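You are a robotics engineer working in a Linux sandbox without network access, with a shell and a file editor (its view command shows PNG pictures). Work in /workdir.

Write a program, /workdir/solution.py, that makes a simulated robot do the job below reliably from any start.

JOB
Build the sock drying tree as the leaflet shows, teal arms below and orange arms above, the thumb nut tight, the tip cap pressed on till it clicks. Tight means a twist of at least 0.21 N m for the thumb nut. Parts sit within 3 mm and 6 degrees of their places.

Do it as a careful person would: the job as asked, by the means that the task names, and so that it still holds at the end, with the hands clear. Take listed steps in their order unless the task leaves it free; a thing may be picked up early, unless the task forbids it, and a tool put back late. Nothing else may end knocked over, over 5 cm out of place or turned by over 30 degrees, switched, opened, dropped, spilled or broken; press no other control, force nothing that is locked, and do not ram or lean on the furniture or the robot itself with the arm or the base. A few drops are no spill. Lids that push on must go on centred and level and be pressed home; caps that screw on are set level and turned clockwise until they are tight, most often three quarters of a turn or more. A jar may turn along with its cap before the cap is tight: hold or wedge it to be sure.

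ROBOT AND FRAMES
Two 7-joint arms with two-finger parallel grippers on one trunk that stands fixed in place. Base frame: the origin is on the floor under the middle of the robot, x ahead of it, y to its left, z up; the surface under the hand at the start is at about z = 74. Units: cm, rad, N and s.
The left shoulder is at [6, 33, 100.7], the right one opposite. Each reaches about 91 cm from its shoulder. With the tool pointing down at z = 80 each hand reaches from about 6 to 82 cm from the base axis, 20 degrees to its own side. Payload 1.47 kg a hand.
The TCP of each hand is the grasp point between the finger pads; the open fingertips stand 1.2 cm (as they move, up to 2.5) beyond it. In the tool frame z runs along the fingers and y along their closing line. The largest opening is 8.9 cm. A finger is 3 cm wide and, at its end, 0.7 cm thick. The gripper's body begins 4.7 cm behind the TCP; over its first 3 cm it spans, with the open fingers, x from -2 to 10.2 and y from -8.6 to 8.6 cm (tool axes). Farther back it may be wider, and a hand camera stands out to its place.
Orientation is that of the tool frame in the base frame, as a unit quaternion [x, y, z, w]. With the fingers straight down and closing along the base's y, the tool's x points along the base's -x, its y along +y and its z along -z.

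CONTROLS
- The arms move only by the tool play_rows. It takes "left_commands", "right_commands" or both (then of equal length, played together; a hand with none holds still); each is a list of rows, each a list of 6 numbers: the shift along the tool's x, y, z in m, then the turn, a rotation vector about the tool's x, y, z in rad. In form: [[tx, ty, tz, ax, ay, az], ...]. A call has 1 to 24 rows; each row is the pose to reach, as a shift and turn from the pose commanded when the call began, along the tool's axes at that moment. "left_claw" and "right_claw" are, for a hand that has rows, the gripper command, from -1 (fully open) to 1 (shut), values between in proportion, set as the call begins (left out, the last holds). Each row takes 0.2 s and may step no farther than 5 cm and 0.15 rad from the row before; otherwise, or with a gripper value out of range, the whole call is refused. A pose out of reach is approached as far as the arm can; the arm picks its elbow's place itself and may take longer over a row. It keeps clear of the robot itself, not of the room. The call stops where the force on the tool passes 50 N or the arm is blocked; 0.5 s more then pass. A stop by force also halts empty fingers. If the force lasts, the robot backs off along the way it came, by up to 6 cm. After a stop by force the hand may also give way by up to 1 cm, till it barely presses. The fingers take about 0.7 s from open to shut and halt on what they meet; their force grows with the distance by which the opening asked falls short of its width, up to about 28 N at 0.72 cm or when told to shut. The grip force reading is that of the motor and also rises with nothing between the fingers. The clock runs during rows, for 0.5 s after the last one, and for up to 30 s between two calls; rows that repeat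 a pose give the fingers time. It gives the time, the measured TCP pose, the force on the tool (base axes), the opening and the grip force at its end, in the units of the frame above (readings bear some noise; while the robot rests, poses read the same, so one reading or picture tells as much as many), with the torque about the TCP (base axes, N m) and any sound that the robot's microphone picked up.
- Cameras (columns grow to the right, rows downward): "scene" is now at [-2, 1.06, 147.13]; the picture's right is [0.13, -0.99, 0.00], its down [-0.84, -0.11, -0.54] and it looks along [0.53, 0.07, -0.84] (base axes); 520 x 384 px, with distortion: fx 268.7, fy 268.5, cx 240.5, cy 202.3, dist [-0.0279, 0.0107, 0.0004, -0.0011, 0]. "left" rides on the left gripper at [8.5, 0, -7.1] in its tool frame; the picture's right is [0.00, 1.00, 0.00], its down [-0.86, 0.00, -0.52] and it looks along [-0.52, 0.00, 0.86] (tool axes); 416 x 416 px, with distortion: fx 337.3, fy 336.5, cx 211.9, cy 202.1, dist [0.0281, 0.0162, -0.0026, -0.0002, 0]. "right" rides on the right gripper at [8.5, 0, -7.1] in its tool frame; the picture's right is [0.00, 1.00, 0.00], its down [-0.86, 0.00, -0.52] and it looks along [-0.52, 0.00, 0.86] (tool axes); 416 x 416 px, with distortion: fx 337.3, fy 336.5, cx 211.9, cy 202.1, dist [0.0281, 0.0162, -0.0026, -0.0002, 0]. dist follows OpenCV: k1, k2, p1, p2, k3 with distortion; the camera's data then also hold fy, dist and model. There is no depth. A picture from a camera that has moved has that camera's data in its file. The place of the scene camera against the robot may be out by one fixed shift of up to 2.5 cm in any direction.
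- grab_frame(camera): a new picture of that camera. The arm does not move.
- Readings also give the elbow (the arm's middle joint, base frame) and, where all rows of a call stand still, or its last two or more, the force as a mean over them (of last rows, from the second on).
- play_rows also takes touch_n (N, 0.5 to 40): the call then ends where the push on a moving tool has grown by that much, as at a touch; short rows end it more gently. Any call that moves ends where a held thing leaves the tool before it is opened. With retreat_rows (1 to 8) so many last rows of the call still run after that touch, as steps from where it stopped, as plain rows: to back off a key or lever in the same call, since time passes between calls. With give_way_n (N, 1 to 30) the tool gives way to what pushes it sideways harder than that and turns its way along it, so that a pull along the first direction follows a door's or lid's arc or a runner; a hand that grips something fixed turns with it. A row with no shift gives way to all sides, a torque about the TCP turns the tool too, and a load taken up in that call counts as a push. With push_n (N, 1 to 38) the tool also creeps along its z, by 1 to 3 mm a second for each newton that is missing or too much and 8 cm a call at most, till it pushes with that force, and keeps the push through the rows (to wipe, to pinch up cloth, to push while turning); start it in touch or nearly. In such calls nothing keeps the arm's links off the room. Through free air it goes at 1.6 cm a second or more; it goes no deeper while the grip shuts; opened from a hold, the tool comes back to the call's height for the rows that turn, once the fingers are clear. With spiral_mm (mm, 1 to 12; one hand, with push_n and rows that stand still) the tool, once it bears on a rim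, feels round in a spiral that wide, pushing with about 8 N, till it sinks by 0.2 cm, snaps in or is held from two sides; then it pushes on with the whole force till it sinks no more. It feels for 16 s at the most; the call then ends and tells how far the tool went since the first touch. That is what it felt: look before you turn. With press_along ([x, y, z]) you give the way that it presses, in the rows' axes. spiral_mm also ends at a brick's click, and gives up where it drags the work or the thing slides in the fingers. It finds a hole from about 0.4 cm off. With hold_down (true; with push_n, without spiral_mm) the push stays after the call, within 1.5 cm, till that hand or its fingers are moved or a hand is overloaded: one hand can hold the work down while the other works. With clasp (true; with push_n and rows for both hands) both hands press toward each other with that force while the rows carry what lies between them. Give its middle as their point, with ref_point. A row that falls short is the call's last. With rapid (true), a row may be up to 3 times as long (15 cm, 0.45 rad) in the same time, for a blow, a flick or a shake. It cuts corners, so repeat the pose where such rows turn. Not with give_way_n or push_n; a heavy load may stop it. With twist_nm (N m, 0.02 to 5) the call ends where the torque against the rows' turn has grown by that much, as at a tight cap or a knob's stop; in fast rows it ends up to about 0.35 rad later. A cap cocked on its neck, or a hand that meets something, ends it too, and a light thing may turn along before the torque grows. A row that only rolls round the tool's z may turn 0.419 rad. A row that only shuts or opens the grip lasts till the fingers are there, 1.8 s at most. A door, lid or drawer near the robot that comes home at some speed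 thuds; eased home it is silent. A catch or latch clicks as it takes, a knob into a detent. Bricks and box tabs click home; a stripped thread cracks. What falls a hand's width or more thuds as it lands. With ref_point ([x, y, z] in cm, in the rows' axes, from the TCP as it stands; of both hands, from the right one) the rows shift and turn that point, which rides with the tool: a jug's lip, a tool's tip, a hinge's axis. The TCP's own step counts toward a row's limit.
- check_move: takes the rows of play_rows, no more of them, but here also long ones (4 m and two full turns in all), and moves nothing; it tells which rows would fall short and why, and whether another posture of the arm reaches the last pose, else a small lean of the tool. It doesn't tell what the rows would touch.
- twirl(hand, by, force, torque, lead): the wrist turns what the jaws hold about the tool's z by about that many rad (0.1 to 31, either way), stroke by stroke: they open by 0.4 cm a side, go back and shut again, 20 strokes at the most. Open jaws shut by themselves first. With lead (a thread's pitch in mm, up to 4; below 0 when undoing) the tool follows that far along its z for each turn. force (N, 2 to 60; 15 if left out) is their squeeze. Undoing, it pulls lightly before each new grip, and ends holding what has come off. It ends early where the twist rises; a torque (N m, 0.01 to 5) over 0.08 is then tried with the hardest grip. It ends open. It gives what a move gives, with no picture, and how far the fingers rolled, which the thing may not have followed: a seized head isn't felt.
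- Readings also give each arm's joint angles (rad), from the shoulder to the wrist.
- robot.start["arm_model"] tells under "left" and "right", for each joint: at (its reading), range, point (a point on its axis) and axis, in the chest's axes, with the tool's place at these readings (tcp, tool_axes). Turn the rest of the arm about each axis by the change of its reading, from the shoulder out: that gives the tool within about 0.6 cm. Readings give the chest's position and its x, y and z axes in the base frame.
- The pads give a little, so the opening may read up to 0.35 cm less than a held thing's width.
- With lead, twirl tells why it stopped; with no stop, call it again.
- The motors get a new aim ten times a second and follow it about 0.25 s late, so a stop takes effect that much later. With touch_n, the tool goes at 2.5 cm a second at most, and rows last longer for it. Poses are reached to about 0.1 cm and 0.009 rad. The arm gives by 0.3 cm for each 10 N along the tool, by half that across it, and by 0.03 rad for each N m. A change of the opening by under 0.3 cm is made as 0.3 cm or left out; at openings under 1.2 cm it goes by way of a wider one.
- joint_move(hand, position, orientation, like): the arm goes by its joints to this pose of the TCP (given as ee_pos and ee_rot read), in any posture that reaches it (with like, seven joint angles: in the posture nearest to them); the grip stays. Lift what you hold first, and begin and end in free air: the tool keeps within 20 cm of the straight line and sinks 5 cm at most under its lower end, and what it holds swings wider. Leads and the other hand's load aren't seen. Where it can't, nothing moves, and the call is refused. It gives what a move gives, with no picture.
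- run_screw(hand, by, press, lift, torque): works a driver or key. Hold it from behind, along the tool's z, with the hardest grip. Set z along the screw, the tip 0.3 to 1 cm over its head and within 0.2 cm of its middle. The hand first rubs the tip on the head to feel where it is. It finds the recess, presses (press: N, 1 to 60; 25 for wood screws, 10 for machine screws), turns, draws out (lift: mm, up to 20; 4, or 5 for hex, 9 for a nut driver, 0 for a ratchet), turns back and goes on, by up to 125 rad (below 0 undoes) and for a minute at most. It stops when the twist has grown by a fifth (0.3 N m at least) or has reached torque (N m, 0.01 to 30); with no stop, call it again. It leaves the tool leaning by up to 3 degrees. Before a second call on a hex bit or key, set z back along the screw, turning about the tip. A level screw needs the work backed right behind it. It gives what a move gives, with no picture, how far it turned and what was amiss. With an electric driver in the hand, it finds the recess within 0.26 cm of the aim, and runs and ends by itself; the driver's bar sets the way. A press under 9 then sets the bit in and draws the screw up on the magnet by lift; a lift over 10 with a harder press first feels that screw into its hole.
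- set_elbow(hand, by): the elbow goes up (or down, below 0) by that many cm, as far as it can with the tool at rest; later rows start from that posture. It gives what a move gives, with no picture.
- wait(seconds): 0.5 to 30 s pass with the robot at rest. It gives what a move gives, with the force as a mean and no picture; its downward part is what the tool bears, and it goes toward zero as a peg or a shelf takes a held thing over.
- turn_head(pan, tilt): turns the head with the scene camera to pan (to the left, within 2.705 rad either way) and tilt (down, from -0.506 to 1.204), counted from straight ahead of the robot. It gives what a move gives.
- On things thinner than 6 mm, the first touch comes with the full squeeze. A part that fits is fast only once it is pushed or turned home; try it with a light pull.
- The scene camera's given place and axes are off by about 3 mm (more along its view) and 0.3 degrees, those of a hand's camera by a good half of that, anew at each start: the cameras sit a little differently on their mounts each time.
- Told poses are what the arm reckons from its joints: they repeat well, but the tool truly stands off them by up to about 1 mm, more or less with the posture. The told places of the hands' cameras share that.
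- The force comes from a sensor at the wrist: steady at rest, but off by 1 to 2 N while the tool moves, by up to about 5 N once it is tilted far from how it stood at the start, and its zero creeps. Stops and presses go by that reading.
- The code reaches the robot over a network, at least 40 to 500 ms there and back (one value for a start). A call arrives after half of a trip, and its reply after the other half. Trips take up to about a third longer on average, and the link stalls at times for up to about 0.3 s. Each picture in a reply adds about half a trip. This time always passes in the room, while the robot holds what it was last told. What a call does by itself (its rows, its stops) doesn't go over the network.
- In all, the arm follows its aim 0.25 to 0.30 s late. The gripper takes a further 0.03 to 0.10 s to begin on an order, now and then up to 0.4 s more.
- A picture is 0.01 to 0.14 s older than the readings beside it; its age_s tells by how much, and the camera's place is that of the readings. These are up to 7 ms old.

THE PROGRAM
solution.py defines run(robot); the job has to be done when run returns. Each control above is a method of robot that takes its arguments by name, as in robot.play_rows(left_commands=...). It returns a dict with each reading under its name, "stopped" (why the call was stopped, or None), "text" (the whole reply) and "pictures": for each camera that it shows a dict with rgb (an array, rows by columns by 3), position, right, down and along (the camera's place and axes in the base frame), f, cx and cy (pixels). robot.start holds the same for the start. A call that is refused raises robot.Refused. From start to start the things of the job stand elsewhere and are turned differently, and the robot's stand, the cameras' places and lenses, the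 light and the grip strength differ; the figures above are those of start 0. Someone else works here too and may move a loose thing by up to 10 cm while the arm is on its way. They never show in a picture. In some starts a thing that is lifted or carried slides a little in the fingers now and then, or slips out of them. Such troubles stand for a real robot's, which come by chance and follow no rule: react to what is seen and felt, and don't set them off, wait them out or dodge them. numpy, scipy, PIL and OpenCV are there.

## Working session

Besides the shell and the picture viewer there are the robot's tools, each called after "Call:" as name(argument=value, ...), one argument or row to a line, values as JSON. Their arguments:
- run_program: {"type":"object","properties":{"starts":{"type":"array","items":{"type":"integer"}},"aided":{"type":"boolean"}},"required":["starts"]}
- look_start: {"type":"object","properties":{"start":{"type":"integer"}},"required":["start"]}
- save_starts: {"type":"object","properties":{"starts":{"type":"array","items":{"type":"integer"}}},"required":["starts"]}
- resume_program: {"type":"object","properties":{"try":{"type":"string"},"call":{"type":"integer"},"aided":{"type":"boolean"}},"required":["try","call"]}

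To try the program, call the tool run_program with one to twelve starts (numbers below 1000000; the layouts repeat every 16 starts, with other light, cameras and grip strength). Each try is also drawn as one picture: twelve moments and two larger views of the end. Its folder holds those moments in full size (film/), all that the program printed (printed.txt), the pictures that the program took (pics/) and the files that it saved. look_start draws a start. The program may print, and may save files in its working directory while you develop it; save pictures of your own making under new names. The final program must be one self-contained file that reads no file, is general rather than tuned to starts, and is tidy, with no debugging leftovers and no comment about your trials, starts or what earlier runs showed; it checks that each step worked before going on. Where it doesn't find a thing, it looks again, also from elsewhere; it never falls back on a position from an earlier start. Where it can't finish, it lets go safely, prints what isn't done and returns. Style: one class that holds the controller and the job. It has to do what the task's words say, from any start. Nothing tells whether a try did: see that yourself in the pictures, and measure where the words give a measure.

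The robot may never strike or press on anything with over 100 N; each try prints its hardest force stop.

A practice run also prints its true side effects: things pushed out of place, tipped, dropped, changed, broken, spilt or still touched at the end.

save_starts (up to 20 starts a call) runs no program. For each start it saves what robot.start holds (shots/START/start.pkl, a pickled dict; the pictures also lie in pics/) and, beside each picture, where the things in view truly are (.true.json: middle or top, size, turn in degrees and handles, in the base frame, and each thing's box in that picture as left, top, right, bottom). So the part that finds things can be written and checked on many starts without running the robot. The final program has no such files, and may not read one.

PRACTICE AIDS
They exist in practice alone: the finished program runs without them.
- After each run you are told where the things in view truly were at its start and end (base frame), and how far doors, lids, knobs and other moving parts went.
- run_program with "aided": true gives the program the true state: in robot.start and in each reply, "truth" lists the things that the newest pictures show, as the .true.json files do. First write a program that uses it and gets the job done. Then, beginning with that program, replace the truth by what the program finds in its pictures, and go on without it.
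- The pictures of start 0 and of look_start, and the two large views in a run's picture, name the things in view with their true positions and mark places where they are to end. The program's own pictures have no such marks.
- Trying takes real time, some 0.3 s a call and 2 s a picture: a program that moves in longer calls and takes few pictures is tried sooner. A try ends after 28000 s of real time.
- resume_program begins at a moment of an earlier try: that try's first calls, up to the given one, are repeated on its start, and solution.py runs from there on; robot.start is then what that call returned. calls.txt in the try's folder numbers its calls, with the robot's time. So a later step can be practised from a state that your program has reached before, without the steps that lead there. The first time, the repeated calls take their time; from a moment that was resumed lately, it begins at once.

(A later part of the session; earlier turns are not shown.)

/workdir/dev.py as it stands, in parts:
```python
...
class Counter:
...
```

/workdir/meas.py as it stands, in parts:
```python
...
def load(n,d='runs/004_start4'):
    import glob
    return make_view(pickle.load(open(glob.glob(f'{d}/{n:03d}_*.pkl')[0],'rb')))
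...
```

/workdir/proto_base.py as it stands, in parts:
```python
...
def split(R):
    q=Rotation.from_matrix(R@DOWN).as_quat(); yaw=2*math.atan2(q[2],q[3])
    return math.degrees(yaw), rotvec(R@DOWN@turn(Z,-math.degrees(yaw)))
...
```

View /workdir/v/a.png

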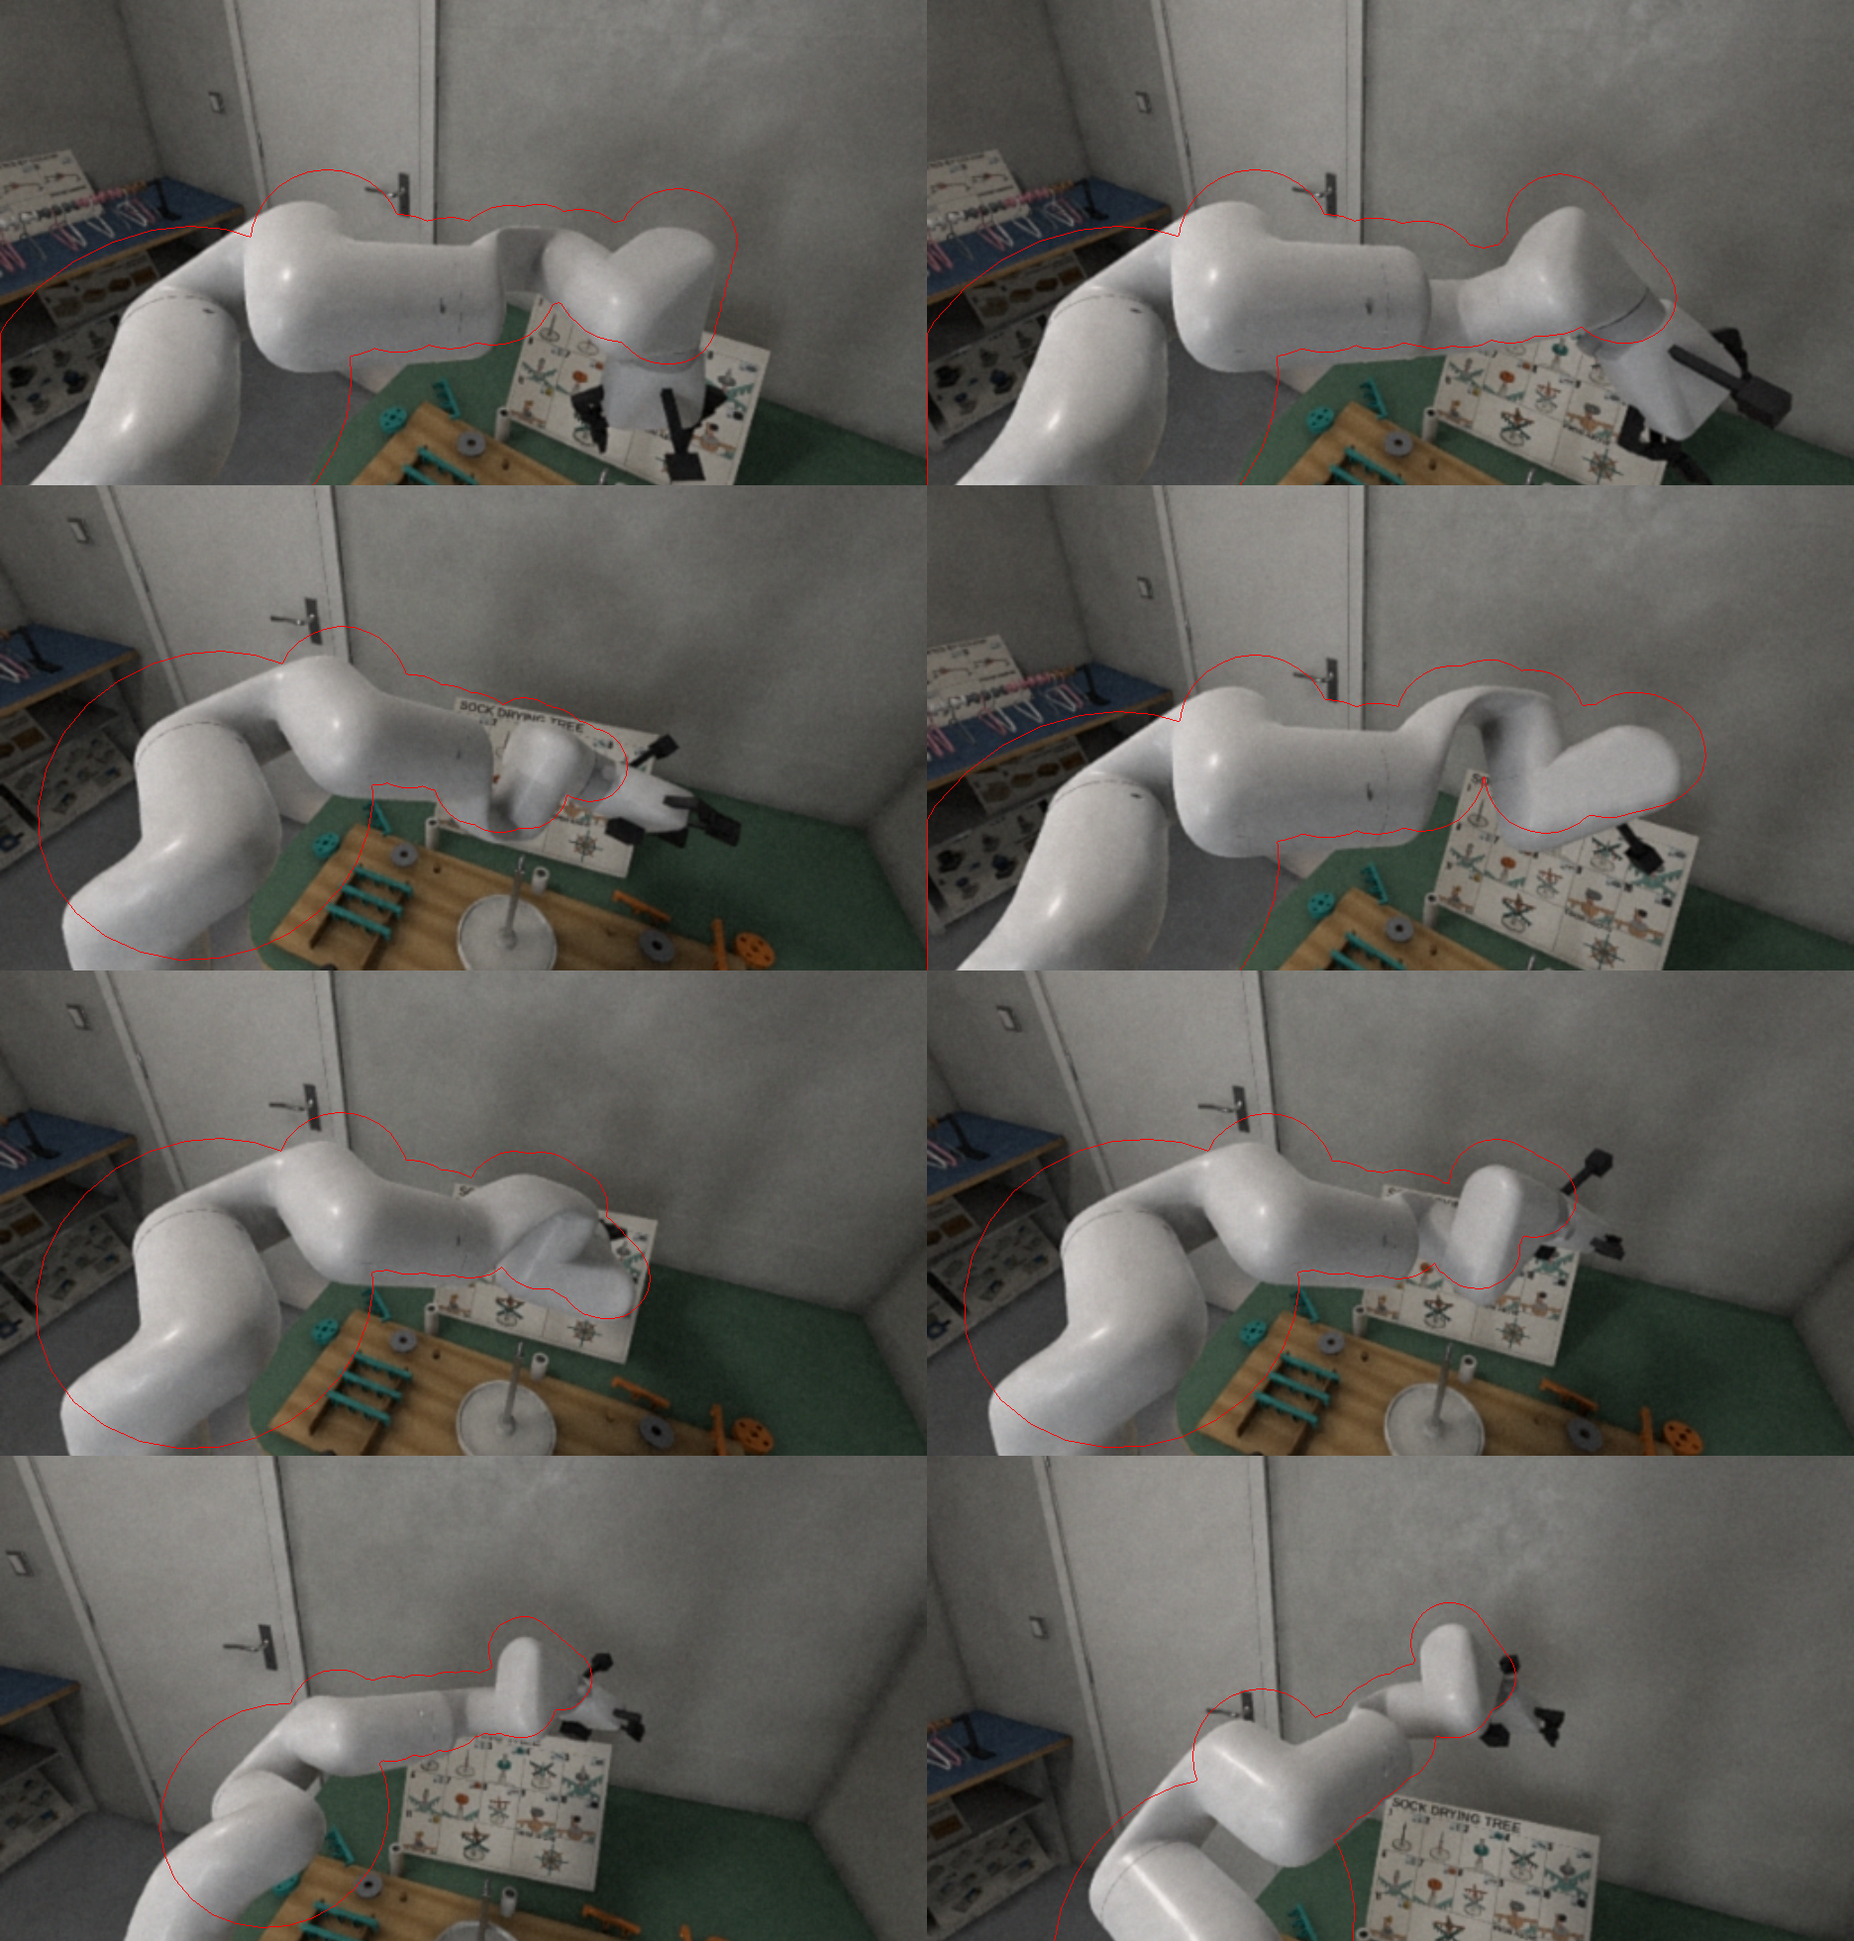

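```bash
cd /workdir && cat > t57.py <<'EOF'
# truth yaws of fitted arms over time
from data import *
import sys
for f in sorted(glob.glob(f'runs/{sys.argv[1]}/*.pkl'))[int(sys.argv[2]):]:
    p=pickle.load(open(f,'rb'))
    if p['stand'] is None: continue
    S=p['stand'][:3,3]
    A=[(t['name'][0],round(t['yaw'],1),round(t['tilt'])) for t in p['truth'] if 'arm' in t['name'] and t['centre'][2]>84 and np.linalg.norm(np.array(t['centre'])[:2]-S[:2])<10]
    print(f[-14:],p['t'],p['fitted'],S[:2],p['tool'][:3,3].round(0),A)
EOF
python3 t57.py 041_start90 -22; tail -42 runs/041_start90/log.txt | cut -c1-200
```

```text
/137_right.pkl 1524.5 14 [39.78  3.15] [20.  0. 82.] [('t', -180.0, 3), ('t', 90.0, 3), ('t', -90.0, 3), ('t', 0.0, 3), ('o', 47.0, 3), ('o', -133.0, 3), ('o', -43.0, 3), ('o', 137.0, 3)]
/138_right.pkl 1539.4 14 [39.78  3.15] [ 39.   3. 106.] [('t', -180.0, 3), ('t', 90.0, 3), ('t', -90.0, 3), ('t', 0.0, 3), ('o', 47.0, 3), ('o', -133.0, 3), ('o', -43.0, 3), ('o', 137.0, 3)]
/139_right.pkl 1657.3 14 [39.8   3.19] [ 40.   3. 104.] [('t', -180.0, 0), ('t', 90.0, 0), ('t', -90.0, 0), ('t', 0.0, 0), ('o', 46.0, 0), ('o', -141.0, 0), ('o', -47.0, 0), ('o', 136.0, 0)]
/140_right.pkl 1662.9 15 [39.84  3.19] [ 37.   4. 120.] [('t', -180.0, 0), ('t', 90.0, 0), ('t', -90.0, 0), ('t', 0.0, 0), ('o', 46.0, 0), ('o', -141.0, 0), ('o', -47.0, 0), ('o', 136.0, 0)]
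/141_right.pkl 1667.3 15 [39.84  3.19] [ 41.   6. 120.] [('t', -180.0, 0), ('t', 90.0, 0), ('t', -90.0, 0), ('t', 0.0, 0), ('o', 46.0, 0), ('o', -141.0, 0), ('o', -47.0, 0), ('o', 136.0, 0)]
0/142_left.pkl 1694.5 15 [39.79  3.15] [ 37.   2. 120.] [('t', -180.0, 0), ('t', 90.0, 0), ('t', -90.0, 0), ('t', 0.0, 0), ('o', 47.0, 0), ('o', -135.0, 0), ('o', -47.0, 0), ('o', 136.0, 0)]
0/143_left.pkl 1698.7 15 [39.79  3.15] [ 41.   1. 120.] [('t', -180.0, 0), ('t', 90.0, 0), ('t', -90.0, 0), ('t', 0.0, 0), ('o', 47.0, 0), ('o', -135.0, 0), ('o', -47.0, 0), ('o', 136.0, 0)]
0/144_left.pkl 1719.8 15 [39.69  3.01] [ 37.   2. 120.] [('t', -180.0, 0), ('t', 90.0, 0), ('t', -90.0, 0), ('t', 0.0, 0), ('o', 47.0, 0), ('o', -134.0, 0), ('o', -45.0, 0), ('o', 136.0, 0)]
0/145_left.pkl 1724.1 15 [39.69  3.01] [ 41.   1. 120.] [('t', -180.0, 0), ('t', 90.0, 0), ('t', -90.0, 0), ('t', 0.0, 0), ('o', 47.0, 0), ('o', -134.0, 0), ('o', -45.0, 0), ('o', 136.0, 0)]
0/146_left.pkl 1757.5 15 [39.68  2.99] [ 37.   2. 120.] [('t', -180.0, 0), ('t', 90.0, 0), ('t', -90.0, 0), ('t', 0.0, 0), ('o', 46.0, 0), ('o', -135.0, 0), ('o', -46.0, 0), ('o', 135.0, 0)]
0/147_left.pkl 1761.8 15 [39.68  2.99] [ 41.   0. 120.] [('t', -180.0, 0), ('t', 90.0, 0), ('t', -90.0, 0), ('t', 0.0, 0), ('o', 46.0, 0), ('o', -135.0, 0), ('o', -46.0, 0), ('o', 135.0, 0)]
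0/148_left.pkl 1789.0 15 [39.71  3.01] [25.  5. 94.] [('t', -180.0, 0), ('t', 90.0, 0), ('t', -90.0, 0), ('t', 0.0, 0), ('o', 46.0, 0), ('o', -135.0, 0), ('o', -46.0, 0), ('o', 135.0, 0)]
0/149_left.pkl 1818.8 15 [39.71  3.01] [30. 11. 95.] [('t', -180.0, 0), ('t', 90.0, 0), ('t', -90.0, 0), ('t', 0.0, 0), ('o', 46.0, 0), ('o', -135.0, 0), ('o', -46.0, 0), ('o', 135.0, 0)]
/150_right.pkl 1847.7 15 [39.71  3.01] [27. 10. 83.] [('t', -176.0, 0), ('t', 90.0, 0), ('t', -90.0, 0), ('t', 0.0, 0), ('o', 46.0, 0), ('o', -135.0, 0), ('o', -46.0, 0), ('o', 135.0, 0)]
/151_right.pkl 1864.1 15 [39.71  3.01] [ 40.   3. 106.] [('t', -176.0, 0), ('t', 90.0, 0), ('t', -90.0, 0), ('t', 0.0, 0), ('o', 46.0, 0), ('o', -135.0, 0), ('o', -46.0, 0), ('o', 135.0, 0)]
/152_right.pkl 1869.3 15 [39.71  3.01] [ 35.  11. 113.] [('t', -176.0, 0), ('t', 90.0, 0), ('t', -90.0, 0), ('t', 0.0, 0), ('o', 46.0, 0), ('o', -135.0, 0), ('o', -46.0, 0), ('o', 135.0, 0)]
/153_right.pkl 1876.0 15 [39.71  3.01] [ 48.   4. 109.] [('t', -176.0, 0), ('t', 90.0, 0), ('t', -90.0, 0), ('t', 0.0, 0), ('o', 46.0, 0), ('o', -135.0, 0), ('o', -46.0, 0), ('o', 135.0, 0)]
/154_right.pkl 1880.4 15 [39.86  3.18] [ 40.   3. 106.] [('t', -176.0, 0), ('t', 90.0, 0), ('t', -90.0, 0), ('t', 0.0, 0), ('o', 46.0, 0), ('o', -135.0, 0), ('o', -46.0, 0), ('o', 135.0, 0)]
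/155_right.pkl 1890.7 15 [39.88  3.22] [ 40.   4. 106.] [('t', -176.0, 0), ('t', 90.0, 0), ('t', -90.0, 0), ('t', 0.0, 0), ('o', 46.0, 0), ('o', -135.0, 0), ('o', -46.0, 0), ('o', 135.0, 0)]
/156_right.pkl 1909.7 16 [39.84  3.19] [ 40.   3. 107.] [('t', -176.0, 0), ('t', 90.0, 0), ('t', -90.0, 0), ('t', 0.0, 0), ('o', 46.0, 0), ('o', -135.0, 0), ('o', -46.0, 0), ('o', 135.0, 0)]
/157_right.pkl 1914.6 16 [39.82  3.15] [ 35.  11. 113.] [('t', -176.0, 0), ('t', 90.0, 0), ('t', -90.0, 0), ('t', 0.0, 0), ('o', 46.0, 0), ('o', -135.0, 0), ('o', -46.0, 0), ('o', 135.0, 0)]
/158_right.pkl 1919.2 16 [39.82  3.15] [ 48.   5. 109.] [('t', -176.0, 0), ('t', 90.0, 0), ('t', -90.0, 0), ('t', 0.0, 0), ('o', 46.0, 0), ('o', -135.0, 0), ('o', -46.0, 0), ('o', 135.0, 0)]
 2696/327 foot heading=-0.01
 2696/327 final sides errors=[-0.04 0.05 -0.06 -0.02] lower=[-0 0.01 -0.03 0]
   slow travel False 19 [26.92  7.83 89.15]
   slow travel False 21 [28.25 10.35 89.47]
 2793/373 pick name=tip cap hand=right at=[28.33 10.45 76.28] grasp=[0.22 0.06 2.03] tilt=15 cost=4.82
   PLAY failed right 848 short [27.27 10.52 83.65] gap 3.85
 2812/374 follow ended left=0 joints=[0.39 0.24 0.79 2.27 -0.64 0.65 -1.75]
   PLAY failed right 850 short [27.49 10.07 82.74] gap 3.76
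 2819/374 follow ended left=0 joints=[0.38 0.25 0.77 2.3 -0.66 0.6 -1.74]
 2847/374 grip views=1 match=0.89 count=19 change=[-0.01 -0.02 0.02 0.03 -0.14 -0]
 2847/374 stand match=0.45 count=125 shift=[-0.19 -0.19 -0]
 2866/377 follow match=0.84 step=[0.14 0.17 -0.03 -0.05 0.01 0]
 2870/377 grip views=1 match=0.89 count=19 change=[-0.01 -0.02 0.02 0.07 -0.3 -0]
 2870/377 stand match=0.93 count=123 shift=[0.02 0.04 -0.01]
 2876/377 touch caught=1.20 depth=1.55 first=1.51
 2879/377 sink got=[-0.02 -0 -1.38] force=[0 -0.7 0.1]
 2885/377 stand match=0.94 count=108 shift=[-0.03 -0.04 0.01]
 2885/377 confirm step=[0.01 0.01 0.09 -0 -0.09 0] match=0.91 count=35 filled=0.85
    tip cap [ 39.84   3.17 100.01] yaw -150.0 tilt 0.1 | truth ([39.8, 3.1, 99.8], 88.0, 0)
== 16 t=1890.7 calls=877
 2905/377 push force=[-1.1 -2.1 12.5] at=[39.93 3.31 103.29] clicks=0
   heard: snap 884
 2916/377 push force=[-0.9 -2 20.2] at=[39.84 3.22 103.19] clicks=1
 2934/377 stand match=0.96 count=131 shift=[-0.02 -0.03 0.01]
 2934/378 confirm step=[0.01 -0.01 -0.08 0.42 -0.27 -0] match=0.97 count=31 filled=0.87
 2943/380 follow match=0.82 step=[0.03 0.02 -0.01 -0.01 -0 0.01]
   long spacer [ 0.05  0.03 81.9 ] -5.0 0
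   teal hub [-0.05  0.03 86.5 ] 0.0 0
   teal clip arm [-8.05 -0.47 86.4 ] -176.0 0
   teal clip arm [-0.05  8.03 86.5 ] 90.0 0
   teal clip arm [-0.05 -8.07 86.4 ] -90.0 0
   teal clip arm [ 8.05 -0.07 86.4 ] 0.0 0
   lock disc [ 0.05  0.13 96.6 ] -60.0 0
   short spacer [ 0.05  0.03 91.3 ] -77.0 180
   orange hub [-0.05  0.03 94.6 ] 179.0 0
   orange clip arm [ 4.55  4.73 94.5 ] 46.0 0
   orange clip arm [-4.65 -4.57 94.5 ] -135.0 0
   orange clip arm [ 4.55 -4.67 94.5 ] -46.0 0
   orange clip arm [-4.65  4.73 94.5 ] 135.0 0
   lock disc [-0.05  0.03 88.5 ] 71.0 0
   thumb nut [-0.05  0.03 97.6 ] -93.0 0
   yellow tip cap [-0.05  0.03 99.7 ] 88.0 0
```

```bash
cd /workdir && sed -n 843,856p runs/041_start90/calls.txt | cut -c1-330; grep "PLAY failed" runs/0{33,36,41}_*/log.txt | grep -v "041_start8[156]" | cut -c1-150; grep "pick name=tip cap\|pick name=thumb" runs/0*_start{26,42,58,74,90}/log.txt | cut -c1-150
```

```text
843 1831.3 s play_rows
844 1833.4 s joint_move
845 1835.5 s play_rows
846 1836.2 s check_move
847 1841.5 s play_rows
848 1844.7 s play_rows
849 1845.0 s check_move
850 1846.2 s play_rows
851 1846.5 s check_move
852 1847.7 s play_rows
853 1848.0 s grab_frame
854 1851.0 s play_rows
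855 1852.6 s play_rows
856 1854.2 s play_rows
runs/033_start66/log.txt:   PLAY failed left 88 stopped in row 8 (left hand): the held thing left the tool; the commanded pose is now the measured one
runs/033_start66/log.txt:   PLAY failed right 406 stopped in row 9 (right hand): the held thing left the tool; the commanded pose is now the measured 
runs/033_start67/log.txt:   PLAY failed left 92 stopped in row 5 (left hand): the held thing left the tool; the commanded pose is now the measured one
runs/033_start67/log.txt:   PLAY failed left 128 short [43.01 13.07 88.8 ] gap 3.92
runs/033_start67/log.txt:   PLAY failed left 132 short [ 46.91  14.42 112.11] gap 8.88
runs/033_start68/log.txt:   PLAY failed left 115 stopped in row 5 (left hand): the held thing left the tool; the commanded pose is now the measured on
runs/033_start68/log.txt:   PLAY failed left 323 stopped in row 20 (left hand): the held thing left the tool; the commanded pose is now the measured o
runs/033_start74/log.txt:   PLAY failed right 152 stopped in row 3 (right hand): the arm was blocked; the commanded pose is now the measured one [ 49.
runs/033_start78/log.txt:   PLAY failed left 692 short [ 40.41  42.06 112.  ] gap 8.89
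runs/033_start79/log.txt:   PLAY failed right 703 short [ 39.53 -42.04 112.01] gap 8.88
runs/036_start67/log.txt:   PLAY failed right 276 stopped in row 21 (right hand): the arm was blocked (forearm on something outside); the commanded po
runs/036_start67/log.txt:   PLAY failed right 363 stopped in row 4 (right hand): the held thing left the tool; the commanded pose is now the measured 
runs/036_start74/log.txt:   PLAY failed left 193 stopped in row 12 (left hand): the held thing left the tool; the commanded pose is now the measured o
runs/036_start74/log.txt:   PLAY failed right 246 short [45.6  13.34 91.42] gap 2.84
runs/036_start74/log.txt:   PLAY failed right 411 stopped in row 12 (right hand): the held thing left the tool; the commanded pose is now the measured
runs/036_start77/log.txt:   PLAY failed right 324 short [ 40.04 -42.16 111.61] gap 8.89
runs/036_start81/log.txt:   PLAY failed right 144 stopped in row 5 (right hand): the held thing left the tool; the commanded pose is now the measured 
runs/036_start81/log.txt:   PLAY failed right 440 stopped in row 4 (right hand): the held thing left the tool; the commanded pose is now the measured 
runs/036_start81/log.txt:   PLAY failed right 815 stopped in row 9 (right hand): the held thing left the tool; the commanded pose is now the measured 
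runs/036_start86/log.txt:   PLAY failed right 788 short [ 41.8   -2.87 100.37] gap 3.2
runs/036_start88/log.txt:   PLAY failed left 732 short [ 40.41  42.07 111.97] gap 8.87
runs/036_start92/log.txt:   PLAY failed left 297 stopped in row 14 (left hand): the held thing left the tool; the commanded pose is now the measured o
runs/036_start92/log.txt:   PLAY failed right 410 stopped in row 22 (right hand): the arm was blocked (forearm on something outside); the commanded po
runs/036_start92/log.txt:   PLAY failed right 611 short [ 42.48   5.93 100.79] gap 2.2
runs/041_start67/log.txt:   PLAY failed left 276 stopped in row 1 (left hand): the held thing left the tool; the commanded pose is now the measured on
runs/041_start67/log.txt:   PLAY failed right 347 short [ 45.08 -35.75 112.4 ] gap 8.83
runs/041_start82/log.txt:   PLAY failed left 114 stopped in row 15 (left hand): the held thing left the tool; the commanded pose is now the measured o
runs/041_start84/log.txt:   PLAY failed right 930 short [ 39.54 -41.89 111.95] gap 8.88
runs/041_start87/log.txt:   PLAY failed right 905 short [ 39.39 -41.97 112.03] gap 8.83
runs/041_start89/log.txt:   PLAY failed left 658 short [39.54 16.91 94.59] gap 8.88
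runs/041_start90/log.txt:   PLAY failed right 848 short [27.27 10.52 83.65] gap 3.85
runs/041_start90/log.txt:   PLAY failed right 850 short [27.49 10.07 82.74] gap 3.76
runs/041_start92/log.txt:   PLAY failed right 288 stopped in row 6 (right hand): the held thing left the tool; the commanded pose is now the measured 
runs/029_start42/log.txt: 4131/196 pick name=thumb nut hand=left at=[22.85 0.2 75.1] grasp=[0.34 -0 2.19] tilt=30 cost=5.00
runs/029_start42/log.txt: 4928/201 pick name=tip cap hand=right at=[28.43 10.47 76.3] grasp=[0.17 -0.04 2.25] tilt=15 cost=5.51
runs/032_start58/log.txt: 399/71 pick name=thumb nut hand=left at=[22.95 0.07 75.57] grasp=[0.33 -0.09 2.19] tilt=30 cost=4.24
runs/032_start58/log.txt: 1258/159 pick name=thumb nut hand=left at=[31.83 -11.93 76.05] grasp=[0 0 2.07] tilt=0 cost=4.35
runs/032_start58/log.txt: 1674/179 pick name=tip cap hand=right at=[28.38 10.48 76.35] grasp=[0.2 -0.11 2.03] tilt=15 cost=4.22
runs/033_start74/log.txt: 564/70 pick name=thumb nut hand=left at=[22.95 0.03 75.49] grasp=[-0.24 0 2.2] tilt=15 cost=3.61
runs/033_start74/log.txt: 1755/203 pick name=thumb nut hand=left at=[31.65 -11.82 75.97] grasp=[0 0 2.07] tilt=0 cost=3.19
runs/033_start74/log.txt: 2257/222 pick name=tip cap hand=right at=[28.39 10.47 76.38] grasp=[-0.14 0.52 1.83] tilt=15 cost=4.14
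runs/036_start74/log.txt: 560/74 pick name=thumb nut hand=left at=[22.95 0.03 75.46] grasp=[0.33 -0.09 2.19] tilt=30 cost=4.24
runs/036_start74/log.txt: 1865/237 pick name=thumb nut hand=left at=[31.73 -11.91 75.95] grasp=[0 0 2.07] tilt=0 cost=3.21
runs/036_start74/log.txt: 2327/255 pick name=tip cap hand=right at=[28.4 10.48 76.26] grasp=[0.2 -0.11 2.03] tilt=15 cost=4.35
runs/041_start90/log.txt: 1000/160 pick name=thumb nut hand=left at=[22.96 0.01 75.55] grasp=[0.39 -0.23 2.38] tilt=30 cost=5.79
runs/041_start90/log.txt: 2170/310 pick name=thumb nut hand=right at=[22.94 -0 75.51] grasp=[0.59 0 2.21] tilt=15 cost=4.13
runs/041_start90/log.txt: 2793/373 pick name=tip cap hand=right at=[28.33 10.45 76.28] grasp=[0.22 0.06 2.03] tilt=15 cost=4.82grep: runs/0*_start26/log.txt: No such file or directory
```

```bash
cd /workdir && cat > t57.py <<'EOF'
# truth yaws of fitted arms over time
from data import *
import sys
for f in sorted(glob.glob(f'runs/{sys.argv[1]}/*.pkl'))[int(sys.argv[2]):]:
    p=pickle.load(open(f,'rb'))
    if p['stand'] is None: continue
    S=p['stand'][:3,3]
    A=' '.join(f"{t['name'][0]}{t['yaw']:.0f}/{t['tilt']}" for t in p['truth'] if 'arm' in t['name'] and t['centre'][2]>84 and np.linalg.norm(np.array(t['centre'])[:2]-S[:2])<10)
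    B=' '.join(f"{t['name'].split()[-1]} {t['yaw']:.0f}" for t in p['truth'] if any(w in t['name'] for w in ('hub','foot','nut','board')))
    print(f.split('/')[-1][:5],p['t'],p['fitted'],S[:2],A,'|',B)
EOF
python3 t57.py 041_start84 -32 | awk 'NR%2==0'; ls runs/041_start84 | grep -v pkl
```

```text
119_r 1508.7 14 [49.83 -1.9 ] t-180/3 t90/3 t-90/3 t0/3 o138/3 o-42/3 o-132/3 o48/3 | hub -90 hub 3 nut -7
121_r 1526.3 14 [49.83 -1.9 ] t-180/3 t90/3 t-90/3 t0/3 o138/3 o-42/3 o-132/3 o48/3 | hub -90 hub 3 nut -7
123_r 1615.4 14 [49.84 -1.87] t-180/3 t90/3 t-90/3 t0/3 o137/3 o-43/3 o-133/3 o47/3 | hub -90 hub 2 nut -9
125_r 1623.8 15 [49.8  -1.85] t-180/3 t90/3 t-90/3 t0/3 o137/3 o-43/3 o-133/3 o47/3 | hub -90 hub 2 nut -9
127_r 1651.5 15 [49.81 -1.85] t-180/3 t90/3 t-90/3 t0/3 o135/3 o-45/3 o-135/3 o45/3 | hub -90 hub 0 nut -9
129_r 1872.4 15 [49.8  -1.87] t180/0 t90/1 t-90/0 t0/0 o132/0 o-48/0 o-137/0 o42/0 | hub -90 hub -2 nut 118
131_r 1901.3 15 [49.78 -1.87] t180/0 t90/0 t-90/0 t0/0 o132/0 o-48/0 o-137/0 o42/0 | hub -90 hub -2 nut 146
133_r 1934.6 15 [49.78 -1.89] t-180/0 t90/0 t-90/0 t0/0 o135/0 o-47/0 o-137/0 o43/0 | hub -89 hub -2 nut 147
135_r 1962.9 15 [49.7  -1.86] t-180/0 t91/0 t-90/0 t0/0 o135/0 o-47/0 o-137/0 o45/0 | hub -89 hub -2 nut 147
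137_r 1996.5 15 [49.7  -1.86] t-178/0 t92/0 t-88/0 t2/0 o138/0 o-44/0 o-134/0 o48/0 | hub -88 hub 1 nut 149
139_r 2029.8 15 [49.7  -1.86] t-177/0 t93/0 t-87/0 t3/0 o139/0 o-43/0 o-133/0 o50/0 | hub -87 hub 3 nut 150
141_r 2067.7 15 [49.73 -1.88] t-177/0 t93/1 t-87/0 t3/0 o139/0 o-43/0 o-133/0 o49/0 | hub -87 hub 2 nut 122
143_l 2168.9 15 [49.73 -1.89] t-177/0 t93/1 t-87/0 t3/0 o139/0 o-43/0 o-133/0 o49/0 | hub -87 hub 2 nut 122
145_r 2214.2 15 [49.73 -1.89] t-177/0 t93/0 t-87/0 t3/0 o139/0 o-43/0 o-133/0 o49/0 | hub -87 hub 2 nut 122
147_r 2248.2 16 [49.83 -1.84] t-177/0 t93/0 t-87/0 t3/0 o139/0 o-43/0 o-133/0 o49/0 | hub -87 hub 2 nut 122
149_r 2261.3 16 [49.77 -1.89] t-177/0 t93/0 t-87/0 t3/0 o139/0 o-43/0 o-133/0 o49/0 | hub -87 hub 2 nut 122
calls.txt
film
film.png
log.txt
pics
printed.txt
solution.py
state_1.pk
state_10.pk
state_11.pk
state_12.pk
state_13.pk
state_14.pk
state_15.pk
state_16.pk
state_2.pk
state_3.pk
state_4.pk
state_5.pk
state_6.pk
state_7.pk
state_8.pk
state_9.pk
```

```bash
cd /workdir && grep -n "stroke\|turned\|twists\|thumb nut" runs/041_start84/log.txt | cut -c1-190; grep -c stroke runs/04*/log.txt runs/036*/log.txt | tr '\n' ' '
```

```text
24: 525/72 pick name=thumb nut hand=right at=[35.23 -3.55 75.99] grasp=[0 0 2.07] tilt=0 cost=2.17
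26: 551/73 put down name=thumb nut at=[37.67 -14.85 75.91]
188: 2367/402 pick name=thumb nut hand=right at=[37.78 -14.78 75.97] grasp=[0 0 2.07] tilt=0 cost=1.74
193: 2434/403 stroke left=0.70 twist=0.01 force=[-0.6 0.6 1.3] why=None
194: 2468/403 stroke left=0.60 twist=-0.01 force=[-0.7 0.3 1.3] why=None
195: 2502/403 stroke left=0.50 twist=-0.02 force=[-1 0.8 1.3] why=None
196: 2531/403 stroke left=0.39 twist=0.00 force=[-1.1 0.6 1.4] why=None
197: 2546/403 stroke left=0.29 twist=-0.02 force=[-1 0.8 1.3] why=ght hand): the torque grew by the amount asked; the commanded pose is 
200:    thumb nut [49.86 -1.89 97.88] yaw 135.2 tilt 0.6 | truth ([49.8, -1.8, 97.9], -9.0, 0)
224: 2620/408 turned why=None
225: 2661/408 twists twists=[0 0.03 0.01 0.03 0.04 0.03 0.02 0.01 0.04 0.03] zero=-0.02
226: 2684/408 turned why=None
227: 2721/408 twists twists=[0 0.02 0.03 0.01 0.03 0.01 0.03 0.01 0.01 0.03] zero=-0.02
228: 2746/408 turned why=None
229: 2785/408 twists twists=[0 0.01 0.03 0.02 0.02 0.02 0.02 0.04 0.03 0.04] zero=-0.02
230: 2812/408 turned why=None
231: 2866/408 twists twists=[0 0.02 0.01 0.03 0.01 0.02 0.02 0.03 0.03 0.02] zero=-0.02
232: 2925/409 turned why=None
233: 2986/409 twists twists=[0 0.01 0.01 0.02 0.02 0.02 0.02 0.02 0.04 0.02] zero=-0.01
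234: 3046/409 turned why=None
235: 3142/409 twists twists=[0 0.03 0.03 0.02 0.02 0.02 0.04 0.03 0.02 0.03] zero=-0.02
236: 3207/409 turned why=None
237: 3285/409 twists twists=[0 0.01 0.01 0.01 0.02 0.01 0.03 0.01 0.01 0.02] zero=-0.01
238: 3335/409 turned why=ight hand): the torque grew by the amount asked; the commanded pose is
239: 3372/409 twists twists=[0 0.26 0.26 0.29] zero=-0.01
306: 3584/427 turned why=ght hand): the torque grew by the amount asked; the commanded pose is 
307: 3619/427 twists twists=[0 0.25 0.24 0.24 0.28] zero=-0.03
359:   thumb nut [-0.05  0.04 97.6 ] 122.0 0
runs/040_start17/log.txt:0 runs/040_start19/log.txt:0 runs/040_start22/log.txt:0 runs/041_start67/log.txt:8 runs/041_start80/log.txt:8 runs/041_start81/log.txt:0 runs/041_start82/log.txt:8 runs/041_start84/log.txt:5 runs/041_start85/log.txt:0 runs/041_start86/log.txt:8 runs/041_start87/log.txt:8 runs/041_start89/log.txt:8 runs/041_start90/log.txt:8 runs/041_start91/log.txt:8 runs/041_start92/log.txt:8 runs/036_start65/log.txt:8 runs/036_start67/log.txt:7 runs/036_start74/log.txt:8 runs/036_start75/log.txt:8 runs/036_start76/log.txt:8 runs/036_start77/log.txt:8 runs/036_start81/log.txt:8 runs/036_start83/log.txt:8 runs/036_start86/log.txt:8 runs/036_start87/log.txt:8 runs/036_start88/log.txt:8 runs/036_start92/log.txt:8 
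```

```bash
cd /workdir && grep -h "stroke" runs/0{29,32,33,36,41}_*/log.txt | grep -v "why=None" | awk '{print $3,$4}' | sort | uniq -c | awk '{printf "%s×%s %s; ",$1,$2,$3}'; echo; grep -h "final sides" runs/0{33,36,41}_*/log.txt | cut -d' ' -f5- 
```

```text
1×left=0.01 twist=-0.03; 1×left=0.01 twist=-0.05; 3×left=0.01 twist=-0.06; 2×left=0.01 twist=-0.07; 1×left=0.01 twist=-0.08; 1×left=0.01 twist=-0.09; 1×left=0.01 twist=-0.10; 1×left=0.01 twist=-0.11; 1×left=0.01 twist=-0.14; 2×left=0.01 twist=0.03; 1×left=0.01 twist=0.04; 2×left=0.02 twist=-0.02; 1×left=0.02 twist=-0.03; 3×left=0.02 twist=-0.06; 1×left=0.02 twist=-0.07; 7×left=0.02 twist=-0.08; 4×left=0.02 twist=-0.09; 2×left=0.02 twist=-0.10; 1×left=0.02 twist=-0.11; 1×left=0.02 twist=-0.12; 2×left=0.02 twist=-0.13; 1×left=0.02 twist=-0.14; 1×left=0.02 twist=0.03; 1×left=0.03 twist=-0.03; 1×left=0.03 twist=-0.05; 1×left=0.03 twist=-0.09; 1×left=0.03 twist=-0.10; 1×left=0.03 twist=-0.11; 1×left=0.03 twist=0.02; 1×left=0.04 twist=-0.07; 1×left=0.06 twist=-0.06; 1×left=0.09 twist=0.04; 1×left=0.29 twist=-0.02; 
errors=[-0.05 -0.02 0.02 -0.08] lower=[-0.06 -0.01 0.02 0.01]
errors=[0.1 -0.09 0.13 0.04] lower=[-0.02 0.02 -0.07 0.03]
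errors=[0.06 0.13 0.02 0.12] lower=[-0.09 -0 0.01 0]
errors=[0.05 0.12 0.11 -0.02] lower=[0.12 -0.03 -0.01 0.01]
errors=[0.03 -0.07 0.02 -0.15] lower=[-0.01 -0 0.09 0]
errors=[-0.13 -0.02 0.02 0.01] lower=[-0.03 -0.1 0.08 0.03]
errors=[0.04 0.03 -0.06 0.03] lower=[-0.05 -0.1 0.08 0.05]
errors=[-0.13 0.03 0.01 -0.07] lower=[0.03 0.06 -0.08 -0.03]
errors=[-0.04 -0.07 0.02 0.03] lower=[0.02 0.02 -0.03 -0.02]
errors=[0.09 0.06 0.04 0.01] lower=[-0.1 0 0.06 -0]
errors=[0.05 -0.04 0.01 -0.02] lower=[0 0.12 -0.1 -0]
errors=[-0.02 0.12 0.06 -0.01] lower=[-0.01 -0.13 0.01 0.06]
errors=[-0.19 -0.56 -0.49 -0.21] lower=[-0.02 0.02 0.04 -0.02]
errors=[0.01 -0.05 0.08 0.03] lower=[-0.03 0.03 -0.03 0.13]
errors=[-0.08 -0.06 -0.1 -0.01] lower=[-0.05 -0.07 0.06 0.05]
errors=[0.02 -0.02 -0.01 0.08] lower=[0.01 -0.01 -0.02 0.07]
errors=[-0.02 -0.09 0.05 -0.01] lower=[-0 0.01 0 -0.03]
errors=[-0.04 -0.03 -0.03 -0] lower=[0.06 -0.04 0.04 -0.04]
errors=[-0.04 -0.14 -0.18 0.01] lower=[-0.03 0.04 -0.03 0.03]
errors=[-0.09 0.02 0.04 0.03] lower=[-0.04 -0.09 0.04 0.05]
errors=[0.05 -0.1 0.05 -0.02] lower=[0.04 -0.07 0.04 -0.04]
errors=[-0.14 0.04 -0.08 0.02] lower=[0.06 -0.04 -0.01 0.01]
errors=[-0.05 -0.06 -0.1 -0.04] lower=[-0.02 0.02 -0.11 0.08]
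errors=[-0 0.01 0 0.06] lower=[0.02 -0.02 0.05 -0.03]
errors=[0.06 0.09 0.08 0.1] lower=[-0.01 0.07 -0.03 0.01]
errors=[0.02 0.06 -0.07 0.11] lower=[-0.03 0.07 -0.01 0.01]
errors=[-0.11 -0.22 0.04 -0] lower=[0.03 -0.01 0.01 -0.08]
errors=[-0.32 -0.28 -0.27 -0.21] lower=[-0.03 0 -0.01 0.03]
errors=[0.08 0.11 -0.07 -0.02] lower=[-0.05 -0 0.05 0]
errors=[0.07 0.18 0.14 0.08] lower=[-0.04 0.06 0.03 -0.03]
errors=[0.04 -0.05 -0.1 -0.05] lower=[0.05 0.02 -0.02 -0.06]
errors=[0.05 0.05 -0.06 -0.08] lower=[-0.02 0.01 0.06 -0.02]
errors=[-0.04 0.05 -0.06 -0.02] lower=[-0 0.01 -0.03 0]
errors=[0.12 0.13 0.05 0.08] lower=[0.05 -0.05 0.01 -0.01]
errors=[0.08 0.02 0.07 -0.06] lower=[0.01 -0.01 -0.01 0.04]
```

```bash
cd /workdir && cat > t58.py <<'EOF'
from data import *
for d in sorted(glob.glob('runs/03[36]_*')+glob.glob('runs/041_*')):
    out=[]
    for f in sorted(glob.glob(d+'/*.pkl'))[-40:]:
        p=pickle.load(open(f,'rb'))
        if p['fitted']<15: continue
        g=lambda w:[t['yaw'] for t in p['truth'] if w in t['name']]
        if g('nut') and g('teal hub') and g('orange hub'):
            x=f"{g('nut')[0]:.0f}({(g('teal hub')[0]+45)%90-45:.0f},{(g('orange hub')[0]+22)%45-22:.0f})"
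            if not out or out[-1]!=x: out.append(x)
    print(d[5:],' '.join(out))
EOF
python3 t58.py
```

```text
033_start64 -87(0,0) -136(0,0)
033_start66 45(0,1) 18(0,1)
033_start67 
033_start68 108(-1,0) 81(-1,0)
033_start69 -27(0,0) -51(0,0)
033_start70 55(0,1) 8(0,0)
033_start71 30(0,0) 5(0,0)
033_start72 142(0,1) 128(0,0)
033_start73 -117(0,0) -140(0,0)
033_start74 64(0,0) 40(0,0)
033_start78 -49(0,0) -82(0,0)
033_start79 130(0,0) 131(0,1) 94(0,0) 94(0,1)
036_start65 -75(-1,0) -94(-1,0)
036_start67 63(0,1) 23(0,-2) 64(0,-2) 68(1,2) 26(1,1)
036_start74 -86(0,0) -85(0,0) -85(0,1) -121(0,0)
036_start75 87(-1,0) 59(-1,0)
036_start76 -10(0,0) -10(0,1) -46(0,0)
036_start77 158(0,0) 159(0,1) 120(0,0)
036_start81 103(1,0)
036_start83 47(0,0) 48(0,0) 7(0,0)
036_start86 45(0,0) 26(0,0)
036_start87 46(0,-1) 47(1,0) 21(1,0)
036_start88 -43(-1,-1) -42(0,0) -78(-1,-1)
036_start92 -168(-1,0) -175(-1,0)
041_start67 177(0,1) 155(0,0)
041_start80 55(0,0) 39(0,0)
041_start81 
041_start82 52(0,0) 53(0,0) 6(0,-1)
041_start84 -9(0,2) -9(0,0) 118(0,-2) 146(0,-2) 147(1,-2) 149(2,1) 150(3,3) 122(3,2)
041_start85 
041_start86 -36(-16,-15) -63(-16,-15)
041_start87 -2(0,0) -24(0,0)
041_start89 -7(0,-1) -7(0,0) -37(0,-1) -37(0,0)
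041_start90 -62(0,-1) -61(0,-1) -93(0,-1)
041_start91 -144(0,1) -163(0,1)
041_start92 -97(0,1) -117(0,1)
```

```bash
cd /workdir && cat > t59.py <<'EOF'
from data import *
import collections
for d in ['041_start84','041_start86','041_start90']+[x[5:] for x in sorted(glob.glob('runs/027_*'))]:
    C=collections.Counter(); L=[]
    for f in sorted(glob.glob('runs/'+d+'/*.pkl')):
        p=pickle.load(open(f,'rb'))
        for t in p['truth']:
            C[t['name']]+=1
            if 'foot' in t['name']: L.append((f[-12:-8],t['yaw']))
    g=lambda w:[t['yaw'] for t in p['truth'] if w in t['name']]
    print(d,[k for k in C if not any(w in k for w in('arm','hub','disc','spacer','nut','cap'))],L[-8:],g('teal'))
EOF
python3 t59.py; grep -h "follow match" runs/0{29,32,33,36,41}_*/log.txt | awk '{gsub(/step=\[/,"",$4); if ($4>0.3||$4<-0.3||$5>0.3||$5<-0.3) print}'
```

```text
041_start84 [] [] [-87.0, -177.0, 93.0, -87.0, 3.0]
041_start86 [] [] [164.0, 164.0, -106.0, 74.0, -16.0]
041_start90 [] [] [0.0, -176.0, 90.0, -90.0, 0.0]
027_start22 [] [] [-88.0, -180.0, -91.0, 89.0, 1.0]
027_start23 [] [] [180.0, 180.0, 90.0, -90.0, 0.0]
027_start24 [] [] [0.0, 0.0, 90.0, -90.0, -180.0]
027_start28 [] [] [0.0, 90.0, -90.0, 0.0, -180.0]
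2704/89 follow match=0.83 -0.08 0.06 0.06 -0 -0.01 -0]
2852/132 follow match=0.93 -0.04 -0.01 0.01 -0.01 -0.01 -0]
142/5 follow match=0.86 -1.12 -1.02 -0.09 -0.08 0.13 -0.06]
2263/99 follow match=0.90 -0.05 0.02 0.01 -0 -0 -0]
5096/204 follow match=0.83 -0.04 0.02 -0.01 -0.01 -0 0]
2757/122 follow match=0.82 -0.07 0 -0.05 0 -0.01 -0]
2980/148 follow match=0.81 -0.02 0.02 -0.02 -0 -0.01 -0]
2937/114 follow match=0.93 -0 0.05 0.05 -0 -0.01 -0]
2304/273 follow match=0.88 -0 0.03 -0.02 -0.01 -0.02 -0.01]
1794/183 follow match=0.93 -0 0.04 -0.02 -0.01 -0.01 -0.01]
1794/165 follow match=0.88 -0.05 0.02 -0.12 0 -0.01 0.01]
2079/215 follow match=0.92 -0.07 0.03 -0.01 -0.02 -0.02 -0.01]
2507/199 follow match=0.84 -0.02 0.03 -0.02 -0.01 -0.01 0]
1812/288 follow match=0.74 -0.25 1.45 -0.07 -0.05 0.1 -1.63]
2664/192 follow match=0.82 -0.02 -0.01 0.07 -0 -0.01 -0]
2489/189 follow match=0.87 -0.07 0.04 0.03 0 -0.01 0.01]
2756/218 follow match=0.83 -0.04 0.01 -0.05 -0.01 -0 -0]
2456/222 follow match=0.73 -0.01 -0.01 -0.09 -0 -0.01 0.01]
2542/231 follow match=0.88 -0.01 0.04 -0.15 -0 -0.01 -0.01]
1071/121 follow match=0.71 -0.05 0.03 0.01 -0.01 0.03 0.95]
2482/180 follow match=0.74 -0.01 0.02 0.01 0 -0.01 0]
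2495/246 follow match=0.57 -0.23 0.04 -0.14 0 -0.01 0]
2871/307 follow match=0.73 -0.01 0.03 -0.04 0 -0.01 -0]
2117/210 follow match=0.83 -0 0.03 -0.05 -0 -0.01 0]
2439/362 follow match=0.90 -0.01 -0.03 -0.01 -0.01 0.02 -0.01]
3248/696 follow match=0.90 -0.01 0.01 0.04 -0 -0.02 -0.01]
2599/296 follow match=0.91 -0 -0.03 -0.01 -0.01 -0 0]
2307/300 follow match=0.74 -0.07 -0.05 -0.01 -0 -0.01 0.01]
2699/367 follow match=0.81 -0 0.08 0.01 -0.01 -0.01 -0]
3876/502 follow match=0.86 -0.01 0.04 0.01 -0.01 -0.01 -0.01]
1807/343 follow match=0.87 -0.16 -0.02 -0.03 0.02 0.09 -3.35]
1932/327 follow match=0.83 0.79 -0.49 -0.02 0.01 0.01 -16.75]
2251/239 follow match=0.67 -0.06 0.01 -0.08 0.03 -0.06 -0]
```

```bash
cd /workdir && python3 - <<'EOF'
import glob,re,numpy as np
out=[]
for f in sorted(glob.glob('runs/03[236]_*/log.txt')+glob.glob('runs/041_*/log.txt')):
    h=0;H=[]
    for l in open(f):
        if 'foot heading' in l: h=float(l.split('=')[1]);H.append(h)
        if 'final sides' in l and 'lower' in l:
            e=np.array(l.split('lower=[')[1].split(']')[0].split(),float)+np.radians(h)*8.1
            out.append((round(float(abs(e).max()),2),round(max(map(abs,H)),1)))
print(sorted(out))
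EOF
```

```text
[(0.03, 0.4), (0.04, 0.1), (0.04, 0.1), (0.04, 0.2), (0.05, 0.1), (0.05, 0.2), (0.06, 0.2), (0.07, 0.3), (0.07, 0.3), (0.07, 0.3), (0.07, 0.4), (0.08, 0.1), (0.08, 0.5), (0.09, 0.3), (0.09, 0.3), (0.09, 0.5), (0.1, 0.2), (0.1, 0.3), (0.1, 0.5), (0.1, 0.5), (0.1, 0.5), (0.1, 0.7), (0.1, 0.7), (0.11, 0.1), (0.11, 0.4), (0.11, 0.6), (0.12, 0.2), (0.13, 0.5), (0.13, 0.5), (0.13, 0.8), (0.13, 1.0), (0.14, 0.8), (0.15, 0.6), (0.16, 0.3), (0.16, 0.4), (0.17, 0.5), (0.18, 0.6), (0.22, 1.1), (0.25, 1.1), (0.31, 0.9), (0.35, 4.1), (0.44, 2.9), (2.32, 16.3)]
```

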